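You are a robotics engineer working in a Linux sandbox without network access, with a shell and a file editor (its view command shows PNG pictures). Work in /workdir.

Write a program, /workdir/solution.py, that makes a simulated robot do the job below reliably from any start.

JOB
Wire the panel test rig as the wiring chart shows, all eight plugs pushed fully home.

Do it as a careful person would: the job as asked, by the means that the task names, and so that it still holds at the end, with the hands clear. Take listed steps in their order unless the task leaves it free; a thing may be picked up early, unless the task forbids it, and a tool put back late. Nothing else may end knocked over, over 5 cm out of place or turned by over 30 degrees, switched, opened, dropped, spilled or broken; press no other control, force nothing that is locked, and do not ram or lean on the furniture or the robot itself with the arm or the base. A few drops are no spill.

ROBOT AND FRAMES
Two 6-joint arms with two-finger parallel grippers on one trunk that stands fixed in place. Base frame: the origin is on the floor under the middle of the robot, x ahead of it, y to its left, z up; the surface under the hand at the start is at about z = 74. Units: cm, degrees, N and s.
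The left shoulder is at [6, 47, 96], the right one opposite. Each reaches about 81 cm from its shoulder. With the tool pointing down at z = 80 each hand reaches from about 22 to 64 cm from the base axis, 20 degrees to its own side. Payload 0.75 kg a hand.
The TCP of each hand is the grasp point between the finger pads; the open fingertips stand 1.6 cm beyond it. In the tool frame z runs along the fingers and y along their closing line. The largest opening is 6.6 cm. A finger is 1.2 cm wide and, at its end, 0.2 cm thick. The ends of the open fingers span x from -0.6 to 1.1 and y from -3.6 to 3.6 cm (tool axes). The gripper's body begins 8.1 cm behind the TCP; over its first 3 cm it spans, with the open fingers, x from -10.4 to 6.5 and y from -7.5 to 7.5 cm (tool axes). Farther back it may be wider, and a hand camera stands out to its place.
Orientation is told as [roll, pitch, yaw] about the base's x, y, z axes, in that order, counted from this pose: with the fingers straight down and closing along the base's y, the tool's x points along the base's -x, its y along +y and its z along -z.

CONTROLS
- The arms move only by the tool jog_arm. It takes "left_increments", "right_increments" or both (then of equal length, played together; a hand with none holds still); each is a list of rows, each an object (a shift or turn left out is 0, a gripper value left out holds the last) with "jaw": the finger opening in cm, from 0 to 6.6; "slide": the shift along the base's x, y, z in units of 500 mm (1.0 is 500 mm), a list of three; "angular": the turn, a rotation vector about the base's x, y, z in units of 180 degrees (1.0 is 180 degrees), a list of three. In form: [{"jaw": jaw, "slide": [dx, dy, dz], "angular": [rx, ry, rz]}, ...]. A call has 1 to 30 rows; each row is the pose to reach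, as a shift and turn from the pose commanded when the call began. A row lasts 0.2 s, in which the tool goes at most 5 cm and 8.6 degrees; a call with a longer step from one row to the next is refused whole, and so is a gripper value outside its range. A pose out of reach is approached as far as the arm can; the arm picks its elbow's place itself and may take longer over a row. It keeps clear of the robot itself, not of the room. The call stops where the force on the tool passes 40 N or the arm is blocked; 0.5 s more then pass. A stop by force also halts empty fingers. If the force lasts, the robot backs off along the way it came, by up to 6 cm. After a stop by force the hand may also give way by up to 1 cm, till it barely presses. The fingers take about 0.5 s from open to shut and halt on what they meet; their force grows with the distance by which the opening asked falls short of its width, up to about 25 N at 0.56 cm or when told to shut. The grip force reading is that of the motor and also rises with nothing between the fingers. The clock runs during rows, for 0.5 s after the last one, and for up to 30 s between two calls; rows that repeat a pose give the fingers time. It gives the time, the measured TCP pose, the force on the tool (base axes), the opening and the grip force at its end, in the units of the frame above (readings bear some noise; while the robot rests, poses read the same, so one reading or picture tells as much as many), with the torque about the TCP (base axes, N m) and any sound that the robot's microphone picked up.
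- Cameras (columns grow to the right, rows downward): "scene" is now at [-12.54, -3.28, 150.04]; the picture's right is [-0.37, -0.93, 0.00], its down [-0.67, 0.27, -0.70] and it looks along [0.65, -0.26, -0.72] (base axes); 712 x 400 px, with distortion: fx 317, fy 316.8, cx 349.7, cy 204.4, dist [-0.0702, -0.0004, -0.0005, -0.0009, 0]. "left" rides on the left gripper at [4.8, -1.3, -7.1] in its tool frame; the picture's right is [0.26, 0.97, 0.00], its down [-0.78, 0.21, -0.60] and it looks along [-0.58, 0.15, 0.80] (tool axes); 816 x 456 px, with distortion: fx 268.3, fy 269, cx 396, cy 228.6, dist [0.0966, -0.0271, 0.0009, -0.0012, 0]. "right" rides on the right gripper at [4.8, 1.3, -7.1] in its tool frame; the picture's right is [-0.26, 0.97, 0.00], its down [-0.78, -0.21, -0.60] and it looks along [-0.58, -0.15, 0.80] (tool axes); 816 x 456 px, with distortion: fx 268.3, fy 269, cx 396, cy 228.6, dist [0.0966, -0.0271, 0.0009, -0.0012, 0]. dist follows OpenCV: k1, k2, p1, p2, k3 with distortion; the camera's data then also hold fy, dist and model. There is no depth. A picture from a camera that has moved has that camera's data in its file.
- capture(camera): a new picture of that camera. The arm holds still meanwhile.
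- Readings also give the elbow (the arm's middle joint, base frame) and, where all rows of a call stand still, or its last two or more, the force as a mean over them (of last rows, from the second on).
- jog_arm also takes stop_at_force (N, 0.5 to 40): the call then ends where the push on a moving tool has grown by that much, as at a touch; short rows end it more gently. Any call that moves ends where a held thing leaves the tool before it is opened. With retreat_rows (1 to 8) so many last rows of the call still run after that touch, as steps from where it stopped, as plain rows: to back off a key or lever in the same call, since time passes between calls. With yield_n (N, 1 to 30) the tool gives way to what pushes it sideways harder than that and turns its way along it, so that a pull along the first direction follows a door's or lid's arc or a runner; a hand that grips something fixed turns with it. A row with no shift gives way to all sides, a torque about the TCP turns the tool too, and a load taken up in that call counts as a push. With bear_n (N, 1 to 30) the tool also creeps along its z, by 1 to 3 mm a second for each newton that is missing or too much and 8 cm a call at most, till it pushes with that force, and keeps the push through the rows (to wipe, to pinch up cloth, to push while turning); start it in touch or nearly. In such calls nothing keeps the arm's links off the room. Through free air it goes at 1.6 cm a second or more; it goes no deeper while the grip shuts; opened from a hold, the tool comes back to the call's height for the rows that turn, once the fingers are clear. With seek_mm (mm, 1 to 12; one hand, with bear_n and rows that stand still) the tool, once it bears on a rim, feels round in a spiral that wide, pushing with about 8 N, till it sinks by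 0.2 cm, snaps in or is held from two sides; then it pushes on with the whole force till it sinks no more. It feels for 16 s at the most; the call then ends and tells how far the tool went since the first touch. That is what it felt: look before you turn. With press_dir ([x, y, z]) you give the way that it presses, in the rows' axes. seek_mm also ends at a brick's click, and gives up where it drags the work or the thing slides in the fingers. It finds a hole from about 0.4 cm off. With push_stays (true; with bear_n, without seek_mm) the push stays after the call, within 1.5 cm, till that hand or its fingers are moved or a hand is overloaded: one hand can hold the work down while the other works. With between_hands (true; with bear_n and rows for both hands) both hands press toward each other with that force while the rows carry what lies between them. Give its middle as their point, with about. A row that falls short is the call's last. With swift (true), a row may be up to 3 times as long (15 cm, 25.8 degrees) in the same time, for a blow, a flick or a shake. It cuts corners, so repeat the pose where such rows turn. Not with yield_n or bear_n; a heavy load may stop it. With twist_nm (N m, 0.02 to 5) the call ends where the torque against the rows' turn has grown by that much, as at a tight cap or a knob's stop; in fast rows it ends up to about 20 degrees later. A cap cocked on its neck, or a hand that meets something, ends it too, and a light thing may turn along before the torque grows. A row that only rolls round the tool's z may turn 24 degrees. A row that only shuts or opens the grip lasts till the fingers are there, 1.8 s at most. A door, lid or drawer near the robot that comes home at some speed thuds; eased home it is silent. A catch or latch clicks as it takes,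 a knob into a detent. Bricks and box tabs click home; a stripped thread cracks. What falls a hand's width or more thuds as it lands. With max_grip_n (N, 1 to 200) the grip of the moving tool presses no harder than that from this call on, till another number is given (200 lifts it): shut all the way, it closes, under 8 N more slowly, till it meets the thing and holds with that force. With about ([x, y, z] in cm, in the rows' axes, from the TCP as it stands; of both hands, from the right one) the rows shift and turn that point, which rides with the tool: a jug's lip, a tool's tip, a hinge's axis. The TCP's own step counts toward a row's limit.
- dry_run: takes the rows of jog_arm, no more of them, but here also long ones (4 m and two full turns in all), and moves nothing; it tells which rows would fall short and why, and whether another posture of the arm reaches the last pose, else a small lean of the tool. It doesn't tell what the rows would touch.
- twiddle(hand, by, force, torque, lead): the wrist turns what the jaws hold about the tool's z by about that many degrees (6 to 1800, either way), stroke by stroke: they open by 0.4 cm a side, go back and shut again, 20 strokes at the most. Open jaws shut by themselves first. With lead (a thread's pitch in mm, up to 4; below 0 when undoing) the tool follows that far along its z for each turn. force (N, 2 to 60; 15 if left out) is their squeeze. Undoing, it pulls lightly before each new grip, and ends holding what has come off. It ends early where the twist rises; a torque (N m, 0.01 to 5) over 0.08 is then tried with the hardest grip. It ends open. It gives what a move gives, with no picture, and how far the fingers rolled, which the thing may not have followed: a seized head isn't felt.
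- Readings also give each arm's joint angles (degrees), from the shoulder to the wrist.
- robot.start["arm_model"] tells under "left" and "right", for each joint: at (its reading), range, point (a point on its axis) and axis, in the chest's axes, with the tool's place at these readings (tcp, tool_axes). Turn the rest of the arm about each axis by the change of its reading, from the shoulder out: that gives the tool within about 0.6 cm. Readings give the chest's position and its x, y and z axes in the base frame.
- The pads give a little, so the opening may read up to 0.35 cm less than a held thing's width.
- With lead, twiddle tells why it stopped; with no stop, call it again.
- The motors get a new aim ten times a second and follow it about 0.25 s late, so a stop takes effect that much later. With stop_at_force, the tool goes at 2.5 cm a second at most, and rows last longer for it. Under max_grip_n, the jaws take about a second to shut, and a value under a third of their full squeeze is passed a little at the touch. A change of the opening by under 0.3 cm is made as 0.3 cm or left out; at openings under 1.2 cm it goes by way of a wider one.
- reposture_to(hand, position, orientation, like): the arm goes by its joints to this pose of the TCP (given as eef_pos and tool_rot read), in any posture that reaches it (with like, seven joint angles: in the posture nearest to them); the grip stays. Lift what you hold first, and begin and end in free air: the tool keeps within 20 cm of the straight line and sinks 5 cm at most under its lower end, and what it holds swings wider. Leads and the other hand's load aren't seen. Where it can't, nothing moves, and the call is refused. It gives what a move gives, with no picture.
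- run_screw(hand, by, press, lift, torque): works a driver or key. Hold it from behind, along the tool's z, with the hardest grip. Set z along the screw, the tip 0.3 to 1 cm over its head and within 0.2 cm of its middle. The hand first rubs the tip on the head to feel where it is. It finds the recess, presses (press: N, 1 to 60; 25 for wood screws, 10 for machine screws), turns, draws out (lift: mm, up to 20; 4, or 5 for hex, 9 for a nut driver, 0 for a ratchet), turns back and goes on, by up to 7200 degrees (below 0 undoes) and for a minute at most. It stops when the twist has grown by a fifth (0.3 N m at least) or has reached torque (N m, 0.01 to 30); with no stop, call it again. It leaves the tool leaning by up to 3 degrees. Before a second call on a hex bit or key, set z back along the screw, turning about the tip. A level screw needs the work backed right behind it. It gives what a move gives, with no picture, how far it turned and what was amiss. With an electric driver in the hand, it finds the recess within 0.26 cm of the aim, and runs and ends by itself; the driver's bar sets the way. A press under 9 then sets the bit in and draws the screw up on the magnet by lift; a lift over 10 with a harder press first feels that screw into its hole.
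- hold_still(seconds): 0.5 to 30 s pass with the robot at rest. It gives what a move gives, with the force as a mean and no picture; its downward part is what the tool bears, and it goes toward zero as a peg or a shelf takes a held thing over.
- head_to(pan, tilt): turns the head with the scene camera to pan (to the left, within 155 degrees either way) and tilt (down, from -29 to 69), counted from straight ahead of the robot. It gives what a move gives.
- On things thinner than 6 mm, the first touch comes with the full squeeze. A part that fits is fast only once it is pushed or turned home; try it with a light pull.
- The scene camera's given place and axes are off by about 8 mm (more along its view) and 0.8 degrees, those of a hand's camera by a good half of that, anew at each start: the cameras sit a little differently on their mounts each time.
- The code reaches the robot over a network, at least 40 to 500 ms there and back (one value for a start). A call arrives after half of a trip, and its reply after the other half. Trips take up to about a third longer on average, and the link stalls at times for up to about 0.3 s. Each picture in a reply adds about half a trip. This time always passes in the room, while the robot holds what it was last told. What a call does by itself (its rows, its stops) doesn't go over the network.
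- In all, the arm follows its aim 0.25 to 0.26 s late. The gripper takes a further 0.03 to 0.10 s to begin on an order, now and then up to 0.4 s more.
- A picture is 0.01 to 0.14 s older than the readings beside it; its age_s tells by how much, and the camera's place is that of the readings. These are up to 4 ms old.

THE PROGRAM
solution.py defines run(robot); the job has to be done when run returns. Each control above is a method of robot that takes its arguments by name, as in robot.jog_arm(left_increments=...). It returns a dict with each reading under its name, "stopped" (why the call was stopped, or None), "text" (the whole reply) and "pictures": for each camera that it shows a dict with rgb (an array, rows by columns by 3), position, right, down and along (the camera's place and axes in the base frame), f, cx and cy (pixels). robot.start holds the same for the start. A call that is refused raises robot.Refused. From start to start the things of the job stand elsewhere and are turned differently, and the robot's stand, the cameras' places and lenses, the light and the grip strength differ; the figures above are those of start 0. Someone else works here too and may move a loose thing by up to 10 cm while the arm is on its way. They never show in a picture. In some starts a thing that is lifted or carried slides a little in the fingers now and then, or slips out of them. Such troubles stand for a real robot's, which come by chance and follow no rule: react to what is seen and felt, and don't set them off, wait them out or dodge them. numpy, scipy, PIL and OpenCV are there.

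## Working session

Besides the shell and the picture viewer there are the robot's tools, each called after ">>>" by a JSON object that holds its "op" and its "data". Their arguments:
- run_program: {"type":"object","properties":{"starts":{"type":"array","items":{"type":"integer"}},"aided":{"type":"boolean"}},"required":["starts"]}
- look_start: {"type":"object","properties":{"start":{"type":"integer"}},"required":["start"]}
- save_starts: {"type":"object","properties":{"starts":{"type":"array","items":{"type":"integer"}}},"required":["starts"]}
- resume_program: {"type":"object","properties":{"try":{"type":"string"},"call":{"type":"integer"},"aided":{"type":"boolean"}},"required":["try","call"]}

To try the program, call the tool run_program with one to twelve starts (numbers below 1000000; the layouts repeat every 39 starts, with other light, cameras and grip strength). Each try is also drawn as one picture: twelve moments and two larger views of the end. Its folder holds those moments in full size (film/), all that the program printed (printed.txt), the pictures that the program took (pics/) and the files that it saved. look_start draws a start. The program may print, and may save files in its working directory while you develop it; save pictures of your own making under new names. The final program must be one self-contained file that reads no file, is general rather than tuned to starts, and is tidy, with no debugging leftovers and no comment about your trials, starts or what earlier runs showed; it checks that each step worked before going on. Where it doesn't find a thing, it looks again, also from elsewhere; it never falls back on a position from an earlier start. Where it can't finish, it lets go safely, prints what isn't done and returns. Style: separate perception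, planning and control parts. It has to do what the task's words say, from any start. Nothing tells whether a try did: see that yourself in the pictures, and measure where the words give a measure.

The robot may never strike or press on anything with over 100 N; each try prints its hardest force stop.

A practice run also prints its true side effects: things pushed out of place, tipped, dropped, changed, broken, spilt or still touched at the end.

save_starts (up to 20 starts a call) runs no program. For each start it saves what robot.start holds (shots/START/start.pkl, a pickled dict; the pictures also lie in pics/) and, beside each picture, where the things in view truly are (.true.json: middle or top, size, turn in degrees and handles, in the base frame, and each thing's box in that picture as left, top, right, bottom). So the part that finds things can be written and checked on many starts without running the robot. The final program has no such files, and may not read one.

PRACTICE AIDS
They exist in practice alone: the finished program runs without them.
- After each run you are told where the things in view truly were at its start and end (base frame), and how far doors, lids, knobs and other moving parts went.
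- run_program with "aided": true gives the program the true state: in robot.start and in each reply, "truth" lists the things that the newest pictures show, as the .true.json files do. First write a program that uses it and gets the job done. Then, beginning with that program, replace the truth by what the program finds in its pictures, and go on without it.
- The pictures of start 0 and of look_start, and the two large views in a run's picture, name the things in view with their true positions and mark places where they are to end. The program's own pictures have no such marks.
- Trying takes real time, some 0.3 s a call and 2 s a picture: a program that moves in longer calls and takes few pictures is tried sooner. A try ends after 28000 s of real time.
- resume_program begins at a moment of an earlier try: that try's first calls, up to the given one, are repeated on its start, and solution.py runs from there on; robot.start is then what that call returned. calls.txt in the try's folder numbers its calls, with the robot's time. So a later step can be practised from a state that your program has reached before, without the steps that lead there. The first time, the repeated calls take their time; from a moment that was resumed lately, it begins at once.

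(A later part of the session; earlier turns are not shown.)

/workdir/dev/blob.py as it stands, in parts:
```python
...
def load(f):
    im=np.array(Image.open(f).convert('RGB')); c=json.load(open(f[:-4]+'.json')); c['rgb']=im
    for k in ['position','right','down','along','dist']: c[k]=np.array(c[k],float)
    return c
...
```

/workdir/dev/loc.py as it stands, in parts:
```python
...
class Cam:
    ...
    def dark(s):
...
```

View /workdir/view/a.png

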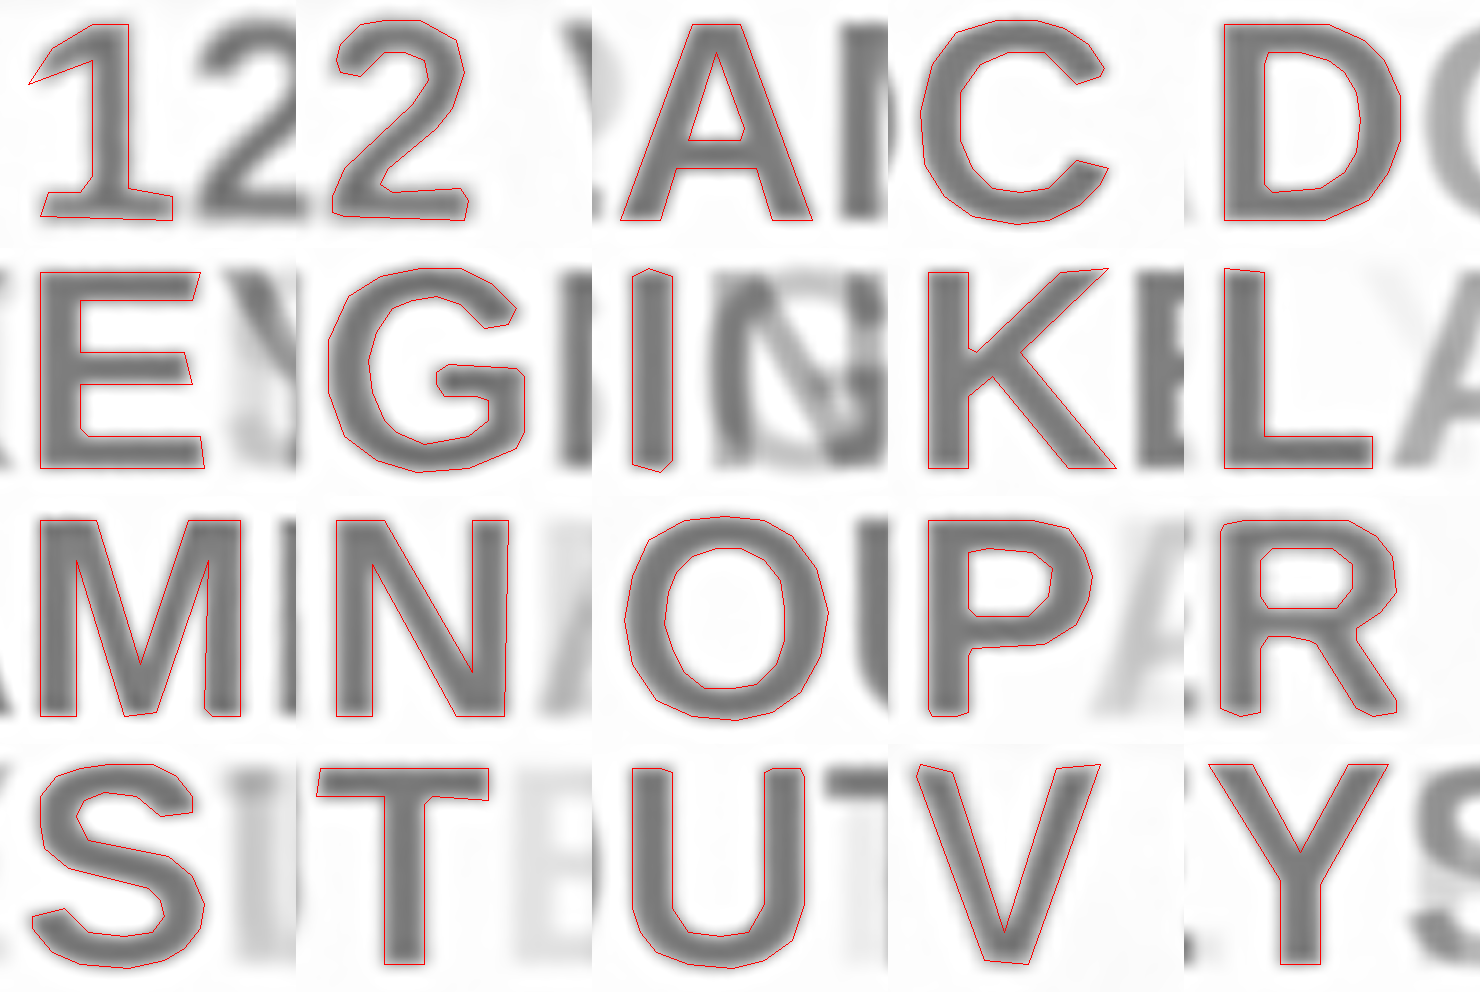

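```bash
mkdir -p /workdir/dev/src; cd /workdir/dev/src; cat > 10_head.py <<'E'
"""Wires the panel test rig: four leads, eight plugs, each pushed home.

Lengths are in cm.  All work is planned in the rig's frame: the origin is on the board, in
the plane of the four box fronts and in the middle of the rig; x points into the boxes, y to
the left, z up.  A plug's frame has its origin at the front of the body, x along the tip.
"""
import itertools
from collections import namedtuple

import cv2
import numpy as np
from scipy.spatial.transform import Rotation


# ======================================================================================
# Geometry
# ======================================================================================

def turn(vector):
    """The rotation matrix of a rotation vector in radians."""
    return cv2.Rodrigues(np.asarray(vector, float))[0]


def frame(rotation=np.eye(3), place=(0, 0, 0)):
    pose = np.eye(4)
    pose[:3, :3], pose[:3, 3] = rotation, place
    return pose


def posed(place=(0, 0, 0), roll=0.0, pitch=0.0, yaw=0.0):
    """A pose from a place and turns about the fixed x, y and z axes, in degrees."""
    return frame(Rotation.from_euler("xyz", [roll, pitch, yaw], degrees=True).as_matrix(), place)


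def inverse(pose):
    return frame(pose[:3, :3].T, -pose[:3, :3].T @ pose[:3, 3])


def carried(pose, points):
    return np.asarray(points) @ pose[:3, :3].T + pose[:3, 3]


def shifted(pose, shift):
    return frame(pose[:3, :3], pose[:3, 3] + shift)


def nudged(pose, step):
    """The pose turned about its own origin by step[:3] and shifted by step[3:]."""
    return frame(turn(step[:3]) @ pose[:3, :3], pose[:3, 3] + step[3:])


def offset(pose, origin):
    """The step that nudges origin onto pose."""
    spin = Rotation.from_matrix(pose[:3, :3] @ origin[:3, :3].T).as_rotvec()
    return np.r_[spin, pose[:3, 3] - origin[:3, 3]]


def hinge(axis, point, angle):
    rotation = turn(axis * angle)
    return frame(rotation, point - rotation @ point)


def heading(pose):
    """Where the pose's x axis points, in degrees about z."""
    return np.degrees(np.arctan2(pose[1, 0], pose[0, 0]))


def spread(degrees, lengths):
    """The covariance of a pose step from its standard deviations."""
    return np.diag(np.r_[np.radians(degrees) * np.ones(3), np.asarray(lengths) * np.ones(3)] ** 2)


def disc(size):
    return cv2.getStructuringElement(cv2.MORPH_ELLIPSE, (int(size) | 1,) * 2)


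def blurred(image, sigma):
    return cv2.GaussianBlur(image, (0, 0), sigma)


def sampled(image, pixels, border=0.0):
    """The image's values at an array of pixel places (rows by columns by 2)."""
    return cv2.remap(image, pixels.astype(np.float32), None, cv2.INTER_LINEAR, borderValue=border)


E
cat > 20_model.py <<'E'
# ======================================================================================
# The equipment
# ======================================================================================

# Body width and height; the tip's length, width and height; whether the tip is round;
# the mix of red, green and blue in which the plug stands out most.
Kind = namedtuple("Kind", "width height tip round mix")
KINDS = {
    "red": Kind(1.3, 1.3, (1.0, 0.55, 0.55), True, (1.0, -0.6, -0.4)),
    "yellow": Kind(1.2, 1.2, (1.4, 0.35, 0.35), True, (0.5, 0.5, -1.0)),
    "blue": Kind(2.6, 1.2, (0.9, 1.7, 0.48), False, (-0.3, -0.7, 1.0)),
    "white": Kind(1.6, 1.2, (0.9, 0.9, 0.75), False, (1.2, 0.0, -0.7)),
}
BODY_LENGTH, BODY_ROUNDING = 2.8, 0.3
SLEEVE_LENGTH, SLEEVE_RADII = 1.0, (0.37, 0.255)

# The wiring chart: the two sockets that each lead joins, with their y, the left one first.
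CHART = {
    "red": (("supply OUT", 27.5), ("tester DC IN", 9.0)),
    "yellow": (("keypad OUT", 17.5), ("tester KEYS", 3.8)),
    "blue": (("tester SIGNAL", -1.8), ("panel SIGNAL", -18.0)),
    "white": (("tester LAMP", -7.2), ("panel LAMP", -25.0)),
}
SOCKET_HEIGHT = 3.2
SOCKET_SIZES = {"red": (0.66, 0.66), "yellow": (0.44, 0.44), "blue": (1.9, 0.6), "white": (1.04, 0.84)}
BOARD_X, BOARD_Y = (-25.0, 7.0), (-40.0, 40.0)

# The print on the box fronts: text, y of its middle, z of its foot, height of its letters.
LABELS = (
    ("12 V SUPPLY", 27.5, 6.41, 0.69), ("OUT", 27.5, 4.45, 0.943),
    ("KEYPAD", 17.5, 5.89, 0.816), ("OUT", 17.5, 4.44, 0.943),
    ("PANEL TESTER", 1.0, 6.47, 0.572), ("DC IN", 8.98, 4.45, 0.943), ("KEYS", 3.8, 4.45, 0.943),
    ("SIGNAL", -1.8, 4.565, 0.708), ("LAMP", -7.2, 4.445, 0.943),
    ("TEST PANEL", -21.49, 5.955, 0.698), ("SIGNAL", -18.0, 4.555, 0.708), ("LAMP", -25.0, 4.435, 0.943),
)

# Its bold sans-serif letters, 50 units high: the advance, then the outlines.
FONT = {
    " ": (20.2,),
    "1": (40.4, "17,50 5,42 5,35 17,42 17,8 5,8 5,1 37,1 37,8 26,8 26,50"),
    "2": (40.4, "10,49 5,44 4,38 12,37 16,43 23,43 27,37 23,30 6,14 3,7 3,1 37,1 37,8 14,8 17,14 33,28 36,38 "
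                "33,47 25,51 16,51"),
    "A": (52.5, "19,50 1,1 11,1 15,14 35,14 39,1 49,1 31,50", "25,43 32,21 18,21"),
    "C": (52.5, "21,51 11,48 5,40 2,28 3,15 8,7 15,2 26,0 34,1 42,5 49,14 41,17 34,9 27,8 20,9 15,14 12,21 12,33 "
                "17,40 24,43 33,43 40,35 48,38 44,45 38,49 31,51"),
    "D": (52.5, "4,50 4,1 29,1 40,6 45,13 48,21 48,32 44,41 39,46 30,50",
          "14,43 25,43 34,38 38,27 35,14 27,8 14,8"),
    "E": (48.5, "4,50 4,1 45,1 45,9 14,9 14,22 41,22 41,30 14,30 14,43 43,43 43,50"),
    "G": (56.5, "15,49 7,44 2,33 2,20 6,9 14,3 24,0 37,1 51,7 51,27 29,27 29,19 42,19 42,12 27,7 17,11 12,26 "
                "17,40 28,44 35,42 41,36 50,39 43,47 35,51 25,51"),
    "I": (20.2, "4,50 4,1 14,1 14,50"),
    "K": (52.5, "49,50 37,50 14,28 14,50 4,50 4,1 14,1 14,19 20,24 39,1 51,1 27,30"),
    "L": (44.4, "4,50 4,1 41,1 41,9 14,9 14,50"),
    "M": (60.5, "4,50 4,1 13,1 13,40 25,1 33,1 45,40 45,1 54,1 54,50 41,50 29,13 18,50"),
    "N": (52.5, "4,50 4,1 13,1 13,39 34,1 47,1 47,50 38,50 38,12 16,50"),
    "O": (56.5, "17,50 8,45 4,36 2,25 4,14 10,5 19,1 30,0 39,2 46,7 51,16 53,27 50,38 44,46 37,50 27,51",
          "23,43 33,43 41,36 42,21 36,9 22,8 14,16 12,30 16,39"),
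    "P": (48.5, "4,50 4,1 14,1 14,18 33,19 41,24 45,34 42,45 31,50", "14,43 29,43 35,38 34,30 29,26 14,26"),
    "R": (52.5, "3,50 3,1 13,1 13,21 26,20 38,1 49,1 36,22 44,28 47,36 43,46 34,50",
          "13,43 31,43 36,39 36,33 32,28 13,28"),
    "S": (48.5, "14,50 8,48 4,43 4,32 11,25 31,20 35,15 32,9 25,8 16,9 11,15 1,13 7,4 14,1 26,0 35,2 42,7 45,16 "
                "42,23 36,28 16,32 13,38 19,44 28,43 33,38 43,39 38,48 30,51"),
    "T": (44.4, "0,50 0,43 16,43 16,1 26,1 26,43 42,43 42,50"),
    "U": (52.5, "47,50 37,50 37,16 33,9 26,8 18,9 14,15 14,50 4,50 4,14 10,4 18,1 29,0 37,2 44,7 47,16"),
    "V": (48.5, "0,50 18,1 29,1 47,50 36,50 23,9 10,50"),
    "Y": (48.5, "45,50 34,50 23,29 11,50 0,50 18,21 18,1 28,1 28,21"),
}
KERNING = {"PA": -5.4, "LY": -6.7, "L ": -1.3}

# One finger in the tool frame, with y counted outward from half the opening: the corners of
# its wedge (the first three are its tip), and the round knuckle above it.
WEDGE = np.array([[-0.2, 0, 1.56], [0.776, 0, 1.585], [0.754, 0.166, 1.662],
                  [-2.576, 0.67, -5.04], [2.631, 0.574, -4.498], [1.86, 2.527, -3.686]])
KNUCKLE = np.array([[1.66 + 1.03 * np.cos(a), y, -4.94 + 1.03 * np.sin(a)]
                    for a in np.linspace(0, 2 * np.pi, 12, endpoint=False) for y in (2.1, 2.7)]
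                   + [[x, y, -7.0] for x in (-2.6, 2.0) for y in (0.8, 2.7)])
FINGERTIP = np.array([0.29, 0.0, 1.6])
FINGERS_DOWN = frame(np.diag([-1.0, 1.0, -1.0]))
WIDE_OPEN = 6.6
SIDES = {"left": 1, "right": -1}


def nominal_mount(side):
    """The hand camera in the tool frame, as drawn."""
    sign = SIDES[side]
    along = np.array([-0.577, 0.153 * sign, 0.802])
    right = np.array([0.256 * sign, 0.967, 0.0])
    left_vectors, _, right_vectors = np.linalg.svd(np.stack([right, np.cross(along, right), along], 1))
    return frame(left_vectors @ right_vectors, [4.8, -1.3 * sign, -7.1])


def both_fingers(points, gap):
    return [(points + [0, gap / 2, 0]) * [1, sign, 1] for sign in (1, -1)]


def plug_parts(colour):
    """Point clouds whose convex hulls are a plug's body, cable sleeve and tip."""
    kind = KINDS[colour]
    count = np.arange(400) + 0.5
    rise, spin = 1 - count / 200, count * 2.39996
    ball = np.c_[np.sqrt(1 - rise ** 2) * np.cos(spin), np.sqrt(1 - rise ** 2) * np.sin(spin), rise]
    core = np.array([BODY_LENGTH, kind.width, kind.height]) / 2 - BODY_ROUNDING - 0.01
    body = np.sign(ball) * core + ball * BODY_ROUNDING - [BODY_LENGTH / 2, 0, 0]
    angles = np.linspace(0, 2 * np.pi, 32, endpoint=False)
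    ring = np.c_[0 * angles, np.cos(angles), np.sin(angles)]
    sleeve = np.r_[ring * SLEEVE_RADII[0] - [BODY_LENGTH, 0, 0],
                   ring * SLEEVE_RADII[1] - [BODY_LENGTH + SLEEVE_LENGTH, 0, 0]]
    tip = np.array(list(itertools.product((0, 1), (-0.5, 0.5), (-0.5, 0.5)))) * kind.tip
    return body, sleeve, tip


PARTS = {colour: plug_parts(colour) for colour in KINDS}


def lying(colour, x, y, yaw=0.0):
    """The pose of a plug that lies flat on the board."""
    return posed((x, y, KINDS[colour].height / 2), yaw=yaw)


def seated(y):
    """The pose of a plug that is home in the socket at y."""
    return posed((0, y, SOCKET_HEIGHT))


E
cat > 30_view.py <<'E'
# ======================================================================================
# Perception
# ======================================================================================

class View:
    """A picture from a hand camera, with its lens and the opening of the fingers in it."""

    ray_grids = {}

    def __init__(self, picture, gap):
        self.rgb = np.asarray(picture["rgb"], np.float32)
        self.grey = self.rgb.mean(2)
        self.focal = np.array([picture["f"], picture.get("fy", picture["f"])], float)
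        self.centre = np.array([picture["cx"], picture["cy"]], float)
        self.lens = np.array(picture.get("dist", [0] * 5), float)
        self.gap = gap
        self.pose = None                                   # the camera in the rig's frame
        self.clear = np.ones(self.grey.shape, np.float32)  # 0 where a finger is in the way

    def project(self, camera, points):
        """The pixels of points for a camera posed in their frame; far outside if not in view."""
        local = (np.asarray(points) - camera[:3, 3]) @ camera[:3, :3]
        depth = np.maximum(local[..., 2], 1e-3)
        x, y = local[..., 0] / depth, local[..., 1] / depth
        k1, k2, p1, p2, k3 = self.lens
        square = np.minimum(x * x + y * y, 4.0)
        radial = 1 + square * (k1 + square * (k2 + square * k3))
        pixels = np.stack([x * radial + 2 * p1 * x * y + p2 * (square + 2 * x * x),
                           y * radial + 2 * p2 * x * y + p1 * (square + 2 * y * y)], -1) * self.focal + self.centre
        pixels[(local[..., 2] < 0.5) | (square > 3.2)] = -1e4
        return pixels

    def rays(self):
        """For each pixel, x and y of its ray at depth 1."""
        key = (*self.focal, *self.centre, *self.lens)
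        if key not in View.ray_grids:
            matrix = np.array([[self.focal[0], 0, self.centre[0]], [0, self.focal[1], self.centre[1]], [0, 0, 1]])
            pixels = np.mgrid[:self.grey.shape[0], :self.grey.shape[1]][::-1].reshape(2, -1).T
            rays = cv2.undistortPointsIter(pixels[:, None].astype(float), matrix, self.lens, None, None, (3, 12, 1e-9))
            View.ray_grids[key] = rays.reshape(*self.grey.shape, 2).astype(np.float32)
        return View.ray_grids[key]

    def covered(self, camera, solids):
        """Which pixels the convex hulls of these point clouds cover."""
        scale, half = 280, 560
        canvas = np.zeros((2 * half, 2 * half), np.float32)
        for points in solids:
            local = carried(inverse(camera), points)
            flat = np.clip(local[:, :2] / np.maximum(local[:, 2:], 0.15), -50, 50) * scale + half
            if local[:, 2].max() > 0.5:
                cv2.fillConvexPoly(canvas, cv2.convexHull(np.round(flat * 8).astype(np.int32)), 1.0, shift=3)
        return sampled(canvas, self.rays() * scale + half) > 0.5

    def mask_fingers(self, mount):
        self.clear = (~self.covered(mount, both_fingers(np.r_[WEDGE, KNUCKLE], self.gap))).astype(np.float32)

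    def channel(self, colour):
        return blurred(self.rgb @ np.float32(KINDS[colour].mix), 0.7)


def find_edges(image, pixels, normals, reach):
    """How far along each normal the image falls most steeply, and by how much a pixel."""
    steps = np.arange(-reach - 1, reach + 1.01, 0.5)
    profile = sampled(image, pixels[:, None] + steps[None, :, None] * normals[:, None], float("nan"))
    fall, steps = profile[:, :-2] - profile[:, 2:], steps[1:-1]
    outside = np.isnan(fall).any(1)
    fall = np.nan_to_num(fall)
    best = (fall * np.exp(-0.5 * (steps / reach) ** 2))[:, 1:-1].argmax(1) + 1
    before, peak, after = (fall[np.arange(len(fall)), best + k] for k in (-1, 0, 1))
    between = np.clip(0.5 * (before - after) / np.minimum(before - 2 * peak + after, -1e-6), -1, 1)
    return steps[best] + 0.5 * between, np.where(outside, 0, np.maximum(peak, 0))


def normals_of(tangents):
    return np.c_[tangents[:, 1], -tangents[:, 0]] / (np.linalg.norm(tangents, axis=1, keepdims=True) + 1e-12)


def normal_slopes(project, normals):
    """How far points move along their normals for each unit of a pose step."""
    still = project(np.zeros(6))
    return np.stack([((project(step) - still) * normals).sum(1) / 1e-4 for step in np.eye(6) * 1e-4], 1)


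# ---- The camera on its hand, from the edges of the fingers ---------------------------

def finger_edges(gap, share):
    """Points on the fingers' edges, from the tip up to a share of their length, and their directions."""
    points, directions, middles = [], [], []
    for corners in both_fingers(WEDGE, gap):
        for first, second, begin, end, count in ((0, 3, 0.02, 0.85 * share, 40), (0, 1, 0.15, 0.85, 10),
                                                 (2, 5, 0.03, 0.7 * share, 40)):
            edge = corners[second] - corners[first]
            points.append(corners[first] + np.linspace(begin, end, count)[:, None] * edge)
            directions.append(np.tile(edge, (count, 1)))
            middles.append(np.tile(corners[[0, 1, 3, 5]].mean(0), (count, 1)))
    return [np.concatenate(part) for part in (points, directions, middles)]


def fit_mount(views, side):
    """The camera in the frame of the fingers, and the share of their edges that agree with it."""
    drawn = mount = nominal_mount(side)
    images = [-np.log(blurred(view.grey, 0.9) + 25) for view in views]
    prior = np.linalg.inv(spread(0.45, 0.4))
    for reach, share in ((24, 0.45), (16, 0.6), (10, 0.8), (6, 1), (4, 1), (3, 1), (2, 1)):
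        found = []
        for view, image in zip(views, images):
            points, directions, middles = finger_edges(view.gap, share)
            pixels = view.project(mount, points)
            normals = normals_of(view.project(mount, points + 0.01 * directions) - pixels)
            inward = view.project(mount, points + 0.05 * (middles - points)) - pixels
            normals *= -np.sign((normals * inward).sum(1))[:, None]
            slopes = normal_slopes(lambda step: view.project(nudged(mount, step), points), normals)
            found.append((slopes, *find_edges(image, pixels, normals, reach)))
        slopes, misses, strengths = (np.concatenate(part) for part in zip(*found))
        step = np.zeros(6)
        for width in np.geomspace(reach, max(reach / 5, 0.5), 6):
            weights = np.clip(strengths / 0.2, 0, 1) ** 2 / (1 + ((misses - slopes @ step) / width) ** 2) ** 2
            weights /= 5 * max(width, 1) ** 2
            step = np.linalg.solve(slopes.T @ (slopes * weights[:, None]) + prior,
                                   slopes.T @ (weights * misses) + prior @ offset(drawn, mount))
        mount = nudged(mount, step)
    return mount, np.mean((np.abs(misses - slopes @ step) < 1) & (strengths > 0.05))


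# ---- The camera in the rig's frame, from the print and the sockets -------------------

class Fronts:
    """A drawing of the box fronts, and ways to match a picture with it."""

    LEFT, TOP, CELL, SIZE = 32.0, 8.0, 0.01, (640, 6240)
    Level = namedtuple("Level", "cell ink points near")

    def __init__(self):
        drawing = np.zeros(self.SIZE, np.uint8)
        for outlines in itertools.chain(self.letters(), self.sockets()):
            cells = [np.round((([self.LEFT, self.TOP] - line) / self.CELL - 0.5) * 8) for line in outlines]
            cv2.fillPoly(drawing, [line.astype(np.int32) for line in cells], 255, shift=3)
        self.levels = {}
        for factor in (4, 8, 16):
            cell = self.CELL * factor
            ink = cv2.resize(drawing, None, fx=1 / factor, fy=1 / factor, interpolation=cv2.INTER_AREA)
            ink = ink.astype(np.float32) / 255
            rows, columns = np.indices(ink.shape) + 0.5
            points = np.stack([0 * rows, self.LEFT - columns * cell, self.TOP - rows * cell], -1)
            near = cv2.dilate((ink > 0.1).astype(np.float32), disc(0.6 / cell))
            self.levels[factor] = self.Level(cell, ink, points, near)

    @staticmethod
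    def letters():
        for text, middle, foot, height in LABELS:
            pens = np.cumsum([0] + [FONT[c][0] + KERNING.get(text[i:i + 2], 0) for i, c in enumerate(text)])
            for letter, pen in zip(text, pens - pens[-1] / 2):
                outlines = [np.array([point.split(",") for point in line.split()], float) for line in FONT[letter][1:]]
                yield [[middle, foot] + (line + [pen, 0]) * [-1, 1] * height / 50 for line in outlines]

    @staticmethod
    def sockets():
        angles = np.linspace(0, 2 * np.pi, 24, endpoint=False)
        circle, square = np.c_[np.cos(angles), np.sin(angles)], np.array([[1, 1], [1, -1], [-1, -1], [-1, 1]])
        for colour, ends in CHART.items():
            for _, y in ends:
                yield [[y, SOCKET_HEIGHT] + (circle if KINDS[colour].round else square) * SOCKET_SIZES[colour] / 2]

    @staticmethod
    def darkness(view, hidden=None):
        """How much darker each pixel is than its surroundings, and where that can be trusted."""
        paper = cv2.morphologyEx(blurred(view.grey, 1.0), cv2.MORPH_CLOSE, disc(35))
        usable = view.clear if hidden is None else view.clear * ~hidden
        usable = cv2.erode(usable, disc(7), borderValue=0)
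        return np.clip(1 - view.grey / np.maximum(paper, 1), 0, 1), usable

    def search(self, view, dark, guess, shift, depths, rolls, yaws):
        """The camera poses about a guess under which the picture looks most like the drawing."""
        level = self.levels[16]
        pad = (np.array(shift) / level.cell).astype(int)[::-1]
        rows, columns = np.indices(np.array(level.ink.shape) + 2 * pad) - pad[:, None, None] + 0.5
        points = np.stack([0 * rows, self.LEFT - columns * level.cell, self.TOP - rows * level.cell], -1)
        pattern = (blurred(level.ink, 0.8) - blurred(level.ink, 4)).astype(np.float32)
        found = []
        for depth, roll, yaw in itertools.product(depths, rolls, yaws):
            camera = nudged(guess, np.r_[np.radians([roll, 0, yaw]), depth, 0, 0])
            pixels = view.project(camera, points)
            usable = sampled(dark[1], pixels)
            seen = sampled(dark[0], pixels) * usable
            seen = (blurred(seen, 0.8) - blurred(seen, 4)) * usable
            energy = cv2.matchTemplate(seen ** 2, level.near, cv2.TM_CCORR)
            scores = cv2.matchTemplate(seen, pattern, cv2.TM_CCORR) / np.sqrt(np.maximum(energy, 0) + 2)
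            down, right = (np.array(np.unravel_index(scores.argmax(), scores.shape)) - pad) * level.cell
            found.append((scores.max(), shifted(camera, [0, right, down])))
        return [camera for _, camera in sorted(found, key=lambda entry: -entry[0])]

    def align(self, view, dark, camera, expected, doubt):
        """Refines a camera pose; gives it with its covariance, the likeness and the ink seen (cm2)."""
        prior = np.linalg.inv(doubt)
        for factor, blur in ((16, 0.2), (8, 0.1), (4, 0.04)):
            whole = self.levels[factor]
            shown = np.flatnonzero((sampled(dark[1], view.project(camera, whole.points[::3, ::3])) > 0).any(0))
            if not len(shown):
                return camera, doubt, 0.0, 0.0
            part = np.s_[:, max(3 * shown[0] - 12, 0):3 * shown[-1] + 15]
            cell, points, near = whole.cell, whole.points[part], whole.near[part]
            ink = blurred(whole.ink[part], 0.04 / cell)
            slope_z, slope_y = np.gradient(-ink / cell)
            for _ in range(4):
                pixels = view.project(camera, points)
                usable = (sampled(dark[1], pixels) > 0.99) * near
                chosen, seen = usable > 0, sampled(dark[0], pixels)
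                if (ink * usable).sum() * cell ** 2 < 0.1:
                    return camera, doubt, 0.0, 0.0
                real, drawn, along_y, along_z = (blurred(image * usable, blur / cell)[chosen]
                                                 for image in (seen, ink, slope_y, slope_z))
                misses = real / max(real @ drawn / (drawn @ drawn), 0.3) - drawn
                rays = points[chosen] - camera[:3, 3]
                pulls = np.c_[-(along_y * rays[:, 1] + along_z * rays[:, 2]) / rays[:, 0], along_y, along_z]
                slopes = np.c_[np.cross(rays, pulls), pulls]
                local = np.zeros(usable.shape, np.float32)
                local[chosen] = misses ** 2
                local = (blurred(local, 0.25 / cell) / np.maximum(blurred(usable, 0.25 / cell), 1e-3))[chosen]
                noise = max(np.median(local), 1e-4)
                density = view.focal.prod() * np.abs(rays[:, 0]) / np.maximum(rays @ camera[:3, 2], 1) ** 3
                weights = np.minimum(density, blur ** -2) * cell ** 2 / (30 * noise) / (1 + (local / (4 * noise)) ** 2)
                covariance = np.linalg.inv(slopes.T @ (slopes * weights[:, None]) + prior)
                camera = nudged(camera, covariance @ (slopes.T @ (weights * misses) + prior @ offset(expected, camera)))
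        return camera, covariance, np.corrcoef(real, drawn)[0, 1], (ink * usable).sum() * cell ** 2


E
cat > 32_plugs.py <<'E'
# ---- Plugs ---------------------------------------------------------------------------

def plug_outline(view, camera, colour):
    """Points on the silhouette of body and sleeve for a camera in the plug's frame, with pixels and normals."""
    hulls = []
    for cloud in PARTS[colour][:2]:
        local = carried(inverse(camera), cloud)
        flat = (local[:, :2] / np.maximum(local[:, 2:], 0.5) * view.focal).astype(np.float32)
        order = cv2.convexHull(flat, returnPoints=False).ravel()
        hulls.append((cloud[order], flat[order]))
    points, directions = [], []
    for (corners, flat), (_, other) in zip(hulls, hulls[::-1]):
        both = np.c_[corners, flat][np.r_[:len(flat), 0]]
        way = np.r_[0, np.cumsum(np.linalg.norm(np.diff(both[:, 3:], axis=0), axis=1))]
        marks = np.linspace(0, way[-1], int(np.clip(way[-1] / 1.5, 12, 200)), endpoint=False)
        behind, here, ahead = (np.stack([np.interp((marks + lead) % way[-1], way, column) for column in both.T], 1)
                               for lead in (-0.7, 0, 0.7))
        keep = np.array([cv2.pointPolygonTest(other, (float(u), float(v)), True) < -1.5 for u, v in here[:, 3:]])
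        keep &= here[:, 0] > 0.08 - BODY_LENGTH - SLEEVE_LENGTH
        points.append(here[keep, :3])
        directions.append((ahead - behind)[keep, :3])
    points, directions = np.concatenate(points), np.concatenate(directions)
    pixels = view.project(camera, points)
    return points, pixels, normals_of(view.project(camera, points + 0.1 * directions) - pixels)


def fit_plug(view, camera, colour, guess, doubt, reaches=(6, 4, 3, 2, 2)):
    """Fits a plug's pose to its silhouette.

    Camera and guess share a frame; doubt is the covariance of the guess in the plug's own axes,
    about the middle of its body.  Gives the pose and the share of the outline that agrees.
    """
    image, prior = view.channel(colour), np.linalg.inv(doubt)
    clear = cv2.erode(view.clear, disc(3), borderValue=0)
    middle = posed((-BODY_LENGTH / 2, 0, 0))

    def plug(step):
        return guess @ middle @ nudged(np.eye(4), step) @ inverse(middle)

    state = np.zeros(6)
    for reach in reaches:
        points, pixels, normals = plug_outline(view, inverse(plug(state)) @ camera, colour)
        shown = sampled(clear, pixels[None])[0] > 0.99 if len(points) else np.zeros(0, bool)
        if shown.sum() < 12:
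            return guess, 0.0
        points, pixels, normals = points[shown], pixels[shown], normals[shown]
        misses, strengths = find_edges(image, pixels, normals, reach)
        slopes = normal_slopes(lambda step: view.project(camera, carried(plug(state + step), points)), normals)
        trust = np.clip(strengths / max(0.5 * np.median(strengths), 2.0), 0, 1) ** 2
        step = np.zeros(6)
        for width in np.geomspace(reach, max(reach / 3, 0.7), 4):
            weights = trust / (1 + ((misses - slopes @ step) / width) ** 2) ** 2 / (3 * width ** 2)
            step = np.linalg.solve(slopes.T @ (slopes * weights[:, None]) + prior,
                                   slopes.T @ (weights * misses) - prior @ state)
        state += step
    return plug(state), np.mean((np.abs(misses - slopes @ step) < 1.2) & (strengths > 1.5))


E
cat > 40_arm.py <<'E'
# ---- The arms, and how they differ from their readings -------------------------------

class Arm:
    """The kinematics of one arm, in the base frame."""

    def __init__(self, start, side):
        model = start["arm_model"][side]
        chest = frame(np.array(start["chest axes"], float).T, start["chest position"])
        self.used = [i for i, axis in enumerate(model["axis"]) if np.any(axis)]
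        axes = np.array(model["axis"])[self.used] @ chest[:3, :3].T
        self.axes = axes / np.linalg.norm(axes, axis=1, keepdims=True)
        self.points = carried(chest, np.array(model["point"])[self.used])
        self.zero = np.radians(model["at"])[self.used]
        self.limits = np.radians(model["range"])[self.used]
        self.tool = chest @ nudged(frame(Rotation.from_matrix(np.array(model["tool_axes"]).T).as_matrix(),
                                         model["tcp"]), np.zeros(6))

    def chain(self, joints):
        """The tool's pose and the joints' axes and points at these joint angles."""
        pose, axes, points = np.eye(4), [], []
        for axis, point, angle in zip(self.axes, self.points, joints - self.zero):
            axes.append(pose[:3, :3] @ axis)
            points.append(carried(pose, point))
            pose = pose @ hinge(axis, point, angle)
        return pose @ self.tool, np.array(axes), np.array(points)

    def solve(self, tool, joints=None):
        """Joint angles for a tool pose, and the degrees left to the nearest limit (negative: out of reach)."""
        joints = self.zero.copy() if joints is None else joints.copy()
        scale = np.r_[[20.0] * 3, [1.0] * 3]
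        for _ in range(40):
            pose, axes, points = self.chain(joints)
            miss = offset(tool, pose) * scale
            if np.abs(miss).max() < 0.01:
                return joints, np.degrees(min((joints - self.limits[:, 0]).min(), (self.limits[:, 1] - joints).min()))
            slopes = np.c_[axes, np.cross(axes, pose[:3, 3] - points)].T * scale[:, None]
            step = np.linalg.solve(slopes.T @ slopes + 0.5 * np.eye(len(joints)), slopes.T @ miss)
            joints += step / max(1.0, np.abs(step).max() / 0.3)
        return joints, -90.0


class Calibration:
    """A Kalman filter for where the rig stands and for each arm's joint offsets, sag and camera seat."""

    RIG = slice(0, 6)
    ARM = {"left": slice(6, 24), "right": slice(24, 42)}
    ARM_DOUBT = np.r_[np.radians([1.5, 1.5, 1.5, 3, 3, 3]), np.radians([0.1, 1, 1.5, 1.5, 1.5, 0.1]),
                      np.radians([0.3] * 3), [0.15] * 3]
    DRIFT = np.r_[np.radians([0.03, 0.03, 0.03, 0.1, 0.1, 0.1]), np.zeros(12)]
    VIEW_DOUBT = spread(0.08, 0.03)

    def __init__(self, arms, rig):
        self.arms, self.origin = arms, rig
        self.mounts = {side: nominal_mount(side) for side in SIDES}
        self.state = np.zeros(42)
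        self.covariance = np.diag(np.r_[np.zeros(6), self.ARM_DOUBT, self.ARM_DOUBT] ** 2)
        self.doubt_rig()

    def doubt_rig(self):
        self.covariance[self.RIG, self.RIG] += spread([0.2, 0.2, 5], [10, 10, 0.5])

    @property
    def rig(self):
        return nudged(self.origin, self.state[self.RIG])

    def camera(self, side, tool, joints, state=None):
        """The camera in the rig's frame when the arm reads this tool pose and these joint angles."""
        state = self.state if state is None else state
        offsets, sag, seat = state[self.ARM[side]].reshape(3, 6)
        _, axes, points = self.arms[side].chain(joints)
        levers = np.cross(axes, carried(tool, [0, 0, -9]) - points)[:, 2] / 50
        pose = inverse(nudged(self.origin, state[self.RIG]))
        for axis, point, angle in zip(axes, points, offsets + sag * levers):
            pose = pose @ hinge(axis, point, angle)
        return pose @ tool @ nudged(self.mounts[side], seat)

    def fingers(self, side, tool, joints):
        """The true tool frame in the rig's frame for these readings."""
        return self.camera(side, tool, joints) @ inverse(self.mounts[side])

    def reading_for(self, side, fingers, joints=None):
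        """The tool pose to read when the fingers are truly there, and the degrees left to a joint limit."""
        tool = self.rig @ fingers
        for _ in range(3):
            joints, margin = self.arms[side].solve(tool, joints)
            tool = tool @ inverse(self.fingers(side, tool, joints)) @ fingers
            if margin == -90:
                joints = None
        return tool, margin

    def expect(self, side, tool, joints, state=None):
        """The camera's expected pose, its slopes by the state, and its covariance."""
        state = self.state if state is None else state
        camera = self.camera(side, tool, joints, state)
        slopes = np.zeros((6, len(state)))
        for i in np.r_[self.RIG, self.ARM[side]]:
            slopes[:, i] = offset(self.camera(side, tool, joints, state + 1e-5 * np.eye(len(state))[i]), camera) / 1e-5
        return camera, slopes, slopes @ self.covariance @ slopes.T + self.VIEW_DOUBT

    def age(self, side, distance):
        """Allows for the play that an arm picks up as it moves."""
        part = self.ARM[side]
        self.covariance[part, part] += np.diag(self.DRIFT ** 2) * min(distance / 5, 2.0)

    def learn(self, side, tool, joints, camera, covariance):
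        """Takes in a camera pose that was fitted to a picture with the expectation as its prior."""
        state = self.state
        for _ in range(3):
            expected, slopes, doubt = self.expect(side, tool, joints, state)
            if state is self.state:
                first_doubt = doubt
            gain = self.covariance @ slopes.T @ np.linalg.inv(doubt)
            state = self.state + gain @ (offset(camera, expected) + slopes @ (state - self.state))
        information = np.linalg.inv(covariance) - np.linalg.inv(first_doubt)
        covariance = np.linalg.inv(information + np.linalg.inv(doubt))
        self.state, self.covariance = state, self.covariance - gain @ (doubt - covariance) @ gain.T


E
cd /workdir; cat > dev/build.sh <<'E'
#!/bin/bash
# build.sh [extra files]: library parts + extras -> solution.py ; library alone -> dev/lib.py
cd /workdir
cat dev/src/[1-5]*.py > dev/lib.py
cat dev/lib.py "$@" > solution.py
python3 -c "import ast;ast.parse(open('solution.py').read())"
E
chmod +x dev/build.sh; cat dev/src/[1-5]*.py > dev/lib.py
cat > dev/t5.py <<'E'
import sys,glob,pickle,time; sys.path.insert(0,'dev')
from lib import *
from blob import load
np.set_printoptions(suppress=True,precision=2,linewidth=200)
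t=time.time(); F=Fronts(); print(time.time()-t)
cv2.imwrite('view/a.png',np.vstack([F.levels[4].ink[:,:780],F.levels[4].ink[:,780:]])*255)
log=pickle.load(open('runs/007_start37/log.pkl','rb')); st=pickle.load(open('shots/37/start.pkl','rb'))
arms={s:Arm(st,s) for s in SIDES}; C=Calibration(arms,posed((50,-12,75)))
FS=sorted(glob.glob('runs/007_start37/pics/*t.png'))[2:]; S=[]
for tag,o in log:
    if tag=='jog': last=o; continue
    h=list(o['pictures'])[0]; f=FS.pop(0)
    if 'out of reach' not in last['text']: S.append((h,View(load(f),6.6),posed(last[h+'_eef_pos'],*last[h+'_tool_rot'])@FINGERS_DOWN,np.radians(last[h+'_joint angles'])[arms[h].used],f))
for h in SIDES:
    V=[s[1] for s in S if s[0]==h]
    for vs in (V[-1:],V[-3:],V):
        M,q=fit_mount(vs,h); d=offset(M,nominal_mount(h)); print(h,np.degrees(d[:3]),d[3:],q)
    C.mounts[h]=M
known=set(); ims=[]
for h,v,tool,j,f in S[::-1]:
    t=time.time(); v.mask_fingers(C.mounts[h]); dark=F.darkness(v); C.age(h,5); E,_,D=C.expect(h,tool,j)
    if h not in known: c=F.search(v,dark,E,(12,4) if not known else (4,4),np.arange(-8,8.1,1) if not known else (-2,-1,0,1,2),(-4,0,4),(-5,0,5))[0]
    else: c=E
    T,cov,like,ink=F.align(v,dark,c,E,D); d=offset(T,E)
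    print(f[-13:],np.degrees(d[:3]),d[3:],round(like,3),round(ink,1),np.sqrt(np.diag(D))[3:],np.sqrt(np.diag(cov))[3:],round(time.time()-t,2))
    if like>.85: C.learn(h,tool,j,T,cov); known.add(h)
print(C.rig[:3,3],heading(C.rig),[t for t in json.load(open('shots/37/pics/000_scene.true.json'))['things'] if 'rig' in t['name']] if (json:=__import__('json')) else 0)
im=v.rgb.copy(); im[v.clear==0]+=[60,0,0]; cv2.imwrite('view/b.png',im[::-1,::-1,::-1])
E
python3 dev/t5.py
```

```text
0.01969599723815918
left [-0.18 -0.25 -0.13] [-0.32 -0.12  0.15] 1.0
left [-0.31 -0.42 -0.18] [-0.31 -0.14  0.17] 0.9537037037037037
left [-0.38 -0.44 -0.26] [-0.31 -0.16  0.17] 0.9670634920634921
right [ 0.01 -0.4   0.19] [ 0.22 -0.04 -0.22] 0.9833333333333333
right [ 0.09 -0.7   0.25] [ 0.25 -0.02 -0.2 ] 0.9925925925925926
right [ 0.14 -0.87  0.31] [ 0.27 -0.01 -0.19] 0.9856060606060606
/104_left.png [-3.15  0.84  2.95] [-1.94 -4.59  0.09] 0.982 13.4 [10.16 10.14  2.14] [0.02 0.01 0.02] 1.15
/101_left.png [-0.02  0.18 -0.09] [ 0.2   0.02 -0.02] 0.987 7.8 [0.43 0.09 0.19] [0.03 0.02 0.02] 0.11
/099_left.png [-0.09  0.06 -0.02] [0.05 0.02 0.  ] 0.98 5.7 [0.1  0.05 0.08] [0.03 0.03 0.02] 0.09
/095_left.png [-0.39 -0.07 -0.13] [-0.02 -0.04 -0.03] 0.988 1.1 [0.12 0.12 0.13] [0.03 0.03 0.03] 0.08
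/093_left.png [ 0.15 -0.15 -0.12] [ 0.02 -0.01 -0.01] 0.99 3.1 [0.06 0.06 0.05] [0.02 0.02 0.02] 0.09
/091_left.png [0.05 0.06 0.06] [ 0.04 -0.02  0.02] 0.99 3.7 [0.05 0.05 0.05] [0.01 0.01 0.01] 0.09
/088_left.png [-0.01  0.04 -0.09] [0.03 0.02 0.05] 0.991 3.1 [0.06 0.05 0.06] [0.02 0.02 0.02] 0.09
/086_left.png [0.08 0.02 0.04] [-0.02 -0.01 -0.04] 0.992 3.9 [0.06 0.06 0.06] [0.01 0.02 0.02] 0.09
/072_left.png [-0.    0.08  0.08] [ 0.   -0.    0.02] 0.986 11.2 [0.09 0.06 0.09] [0.01 0.   0.01] 0.12
/070_left.png [0.06 0.02 0.07] [ 0.02 -0.05 -0.03] 0.987 10.6 [0.05 0.05 0.06] [0.01 0.   0.01] 0.12
/067_left.png [0.16 0.   0.1 ] [ 0.04  0.   -0.04] 0.989 7.6 [0.05 0.05 0.05] [0.01 0.   0.01] 0.11
/065_left.png [-0.12 -0.03 -0.07] [-0.   -0.02  0.  ] 0.991 6.2 [0.05 0.05 0.05] [0.01 0.01 0.01] 0.1
/062_left.png [-0.08  0.02 -0.05] [-0.03 -0.02 -0.  ] 0.988 5.1 [0.05 0.05 0.05] [0.01 0.01 0.01] 0.09
/060_left.png [-0.05 -0.02 -0.06] [-0.01  0.01  0.01] 0.986 3.5 [0.05 0.05 0.05] [0.01 0.01 0.01] 0.08
056_right.png [-2.05 -0.79 -3.58] [-1.73  1.98 -0.1 ] 0.299 23.0 [1.85 1.38 2.25] [0.18 0.06 0.18] 0.4
054_right.png [ 2.63  0.83 -0.13] [-0.95 -0.45  0.02] 0.985 20.1 [1.83 1.46 1.91] [0.02 0.01 0.02] 0.37
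052_right.png [ 0.04 -0.09  0.04] [0.13 0.02 0.06] 0.99 16.0 [0.1  0.06 0.15] [0.02 0.01 0.01] 0.14
049_right.png [-0.01  0.05 -0.06] [ 0.07 -0.    0.05] 0.981 11.4 [0.08 0.06 0.08] [0.02 0.02 0.02] 0.13
047_right.png [ 0.13 -0.08  0.05] [ 0.05 -0.01 -0.01] 0.994 5.7 [0.07 0.09 0.06] [0.03 0.03 0.02] 0.1
043_right.png [ 0.03 -0.12 -0.08] [0.12 0.01 0.06] 0.991 2.5 [0.13 0.08 0.12] [0.03 0.03 0.02] 0.09
041_right.png [-0.01  0.01  0.06] [-0.01 -0.01 -0.01] 0.986 5.8 [0.05 0.05 0.05] [0.01 0.01 0.02] 0.09
039_right.png [ 0.02 -0.1   0.01] [ 0.01 -0.01 -0.01] 0.984 4.8 [0.05 0.05 0.05] [0.01 0.01 0.02] 0.1
036_right.png [-0.05 -0.07 -0.15] [-0.01  0.01  0.07] 0.992 1.9 [0.05 0.05 0.05] [0.01 0.01 0.02] 0.09
034_right.png [-0.05  0.05  0.  ] [ 0.03 -0.01 -0.02] 0.995 2.6 [0.05 0.05 0.05] [0.02 0.01 0.02] 0.09
032_right.png [0.03 0.08 0.15] [ 0.03 -0.03 -0.02] 0.99 5.7 [0.05 0.05 0.06] [0.01 0.02 0.02] 0.09
029_right.png [ 0.06 -0.09 -0.01] [0.02 0.01 0.07] -0.031 5.8 [0.05 0.05 0.06] [0.03 0.03 0.03] 0.13
027_right.png [-0.03  0.26 -0.21] [-0.22 -0.25 -0.04] 0.991 4.3 [0.07 0.07 0.08] [0.01 0.02 0.02] 0.1
022_right.png [0.01 0.02 0.46] [0.01 0.09 0.12] 0.986 13.5 [0.09 0.06 0.09] [0.01 0.   0.01] 0.12
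020_right.png [-0.    0.14  0.08] [ 0.   -0.02 -0.01] 0.989 12.5 [0.05 0.05 0.06] [0.01 0.   0.01] 0.12
018_right.png [ 0.    0.09 -0.04] [-0.   -0.02  0.  ] 0.989 13.6 [0.05 0.05 0.05] [0.01 0.   0.01] 0.13
015_right.png [-0.02  0.11  0.03] [-0.02 -0.01  0.02] 0.988 15.3 [0.05 0.05 0.05] [0.01 0.   0.01] 0.13
013_right.png [ 0.02  0.08 -0.02] [-0.03 -0.03 -0.04] 0.989 12.7 [0.05 0.05 0.05] [0.01 0.   0.01] 0.12
011_right.png [ 0.04  0.12 -0.1 ] [-0.06  0.04 -0.01] 0.988 10.2 [0.05 0.05 0.05] [0.01 0.01 0.01] 0.11
008_right.png [ 0.08  0.07 -0.04] [-0.08  0.   -0.03] 0.992 7.4 [0.04 0.05 0.05] [0.01 0.01 0.01] 0.1
006_right.png [0.04 0.02 0.12] [-0.02  0.01 -0.02] 0.99 6.9 [0.05 0.05 0.05] [0.01 0.01 0.01] 0.09
004_right.png [0.17 0.15 0.04] [-0.03  0.05  0.01] 0.989 4.6 [0.05 0.05 0.05] [0.02 0.01 0.02] 0.08
[52.68 -6.99 75.14] 0.49469507694644355 [{'name': 'panel test rig', 'centre': [42.8, -7.5, 78.3], 'size': [80.0, 32.0, 8.6], 'yaw': -90.0, 'tilt': 0, 'foot_top_z': [74.0, 82.6], 'box': [313, 120, 481, 407]}][ WARN:0@0.285] global loadsave.cpp:1063 imwrite_ Unsupported depth image for selected encoder is fallbacked to CV_8U.
```

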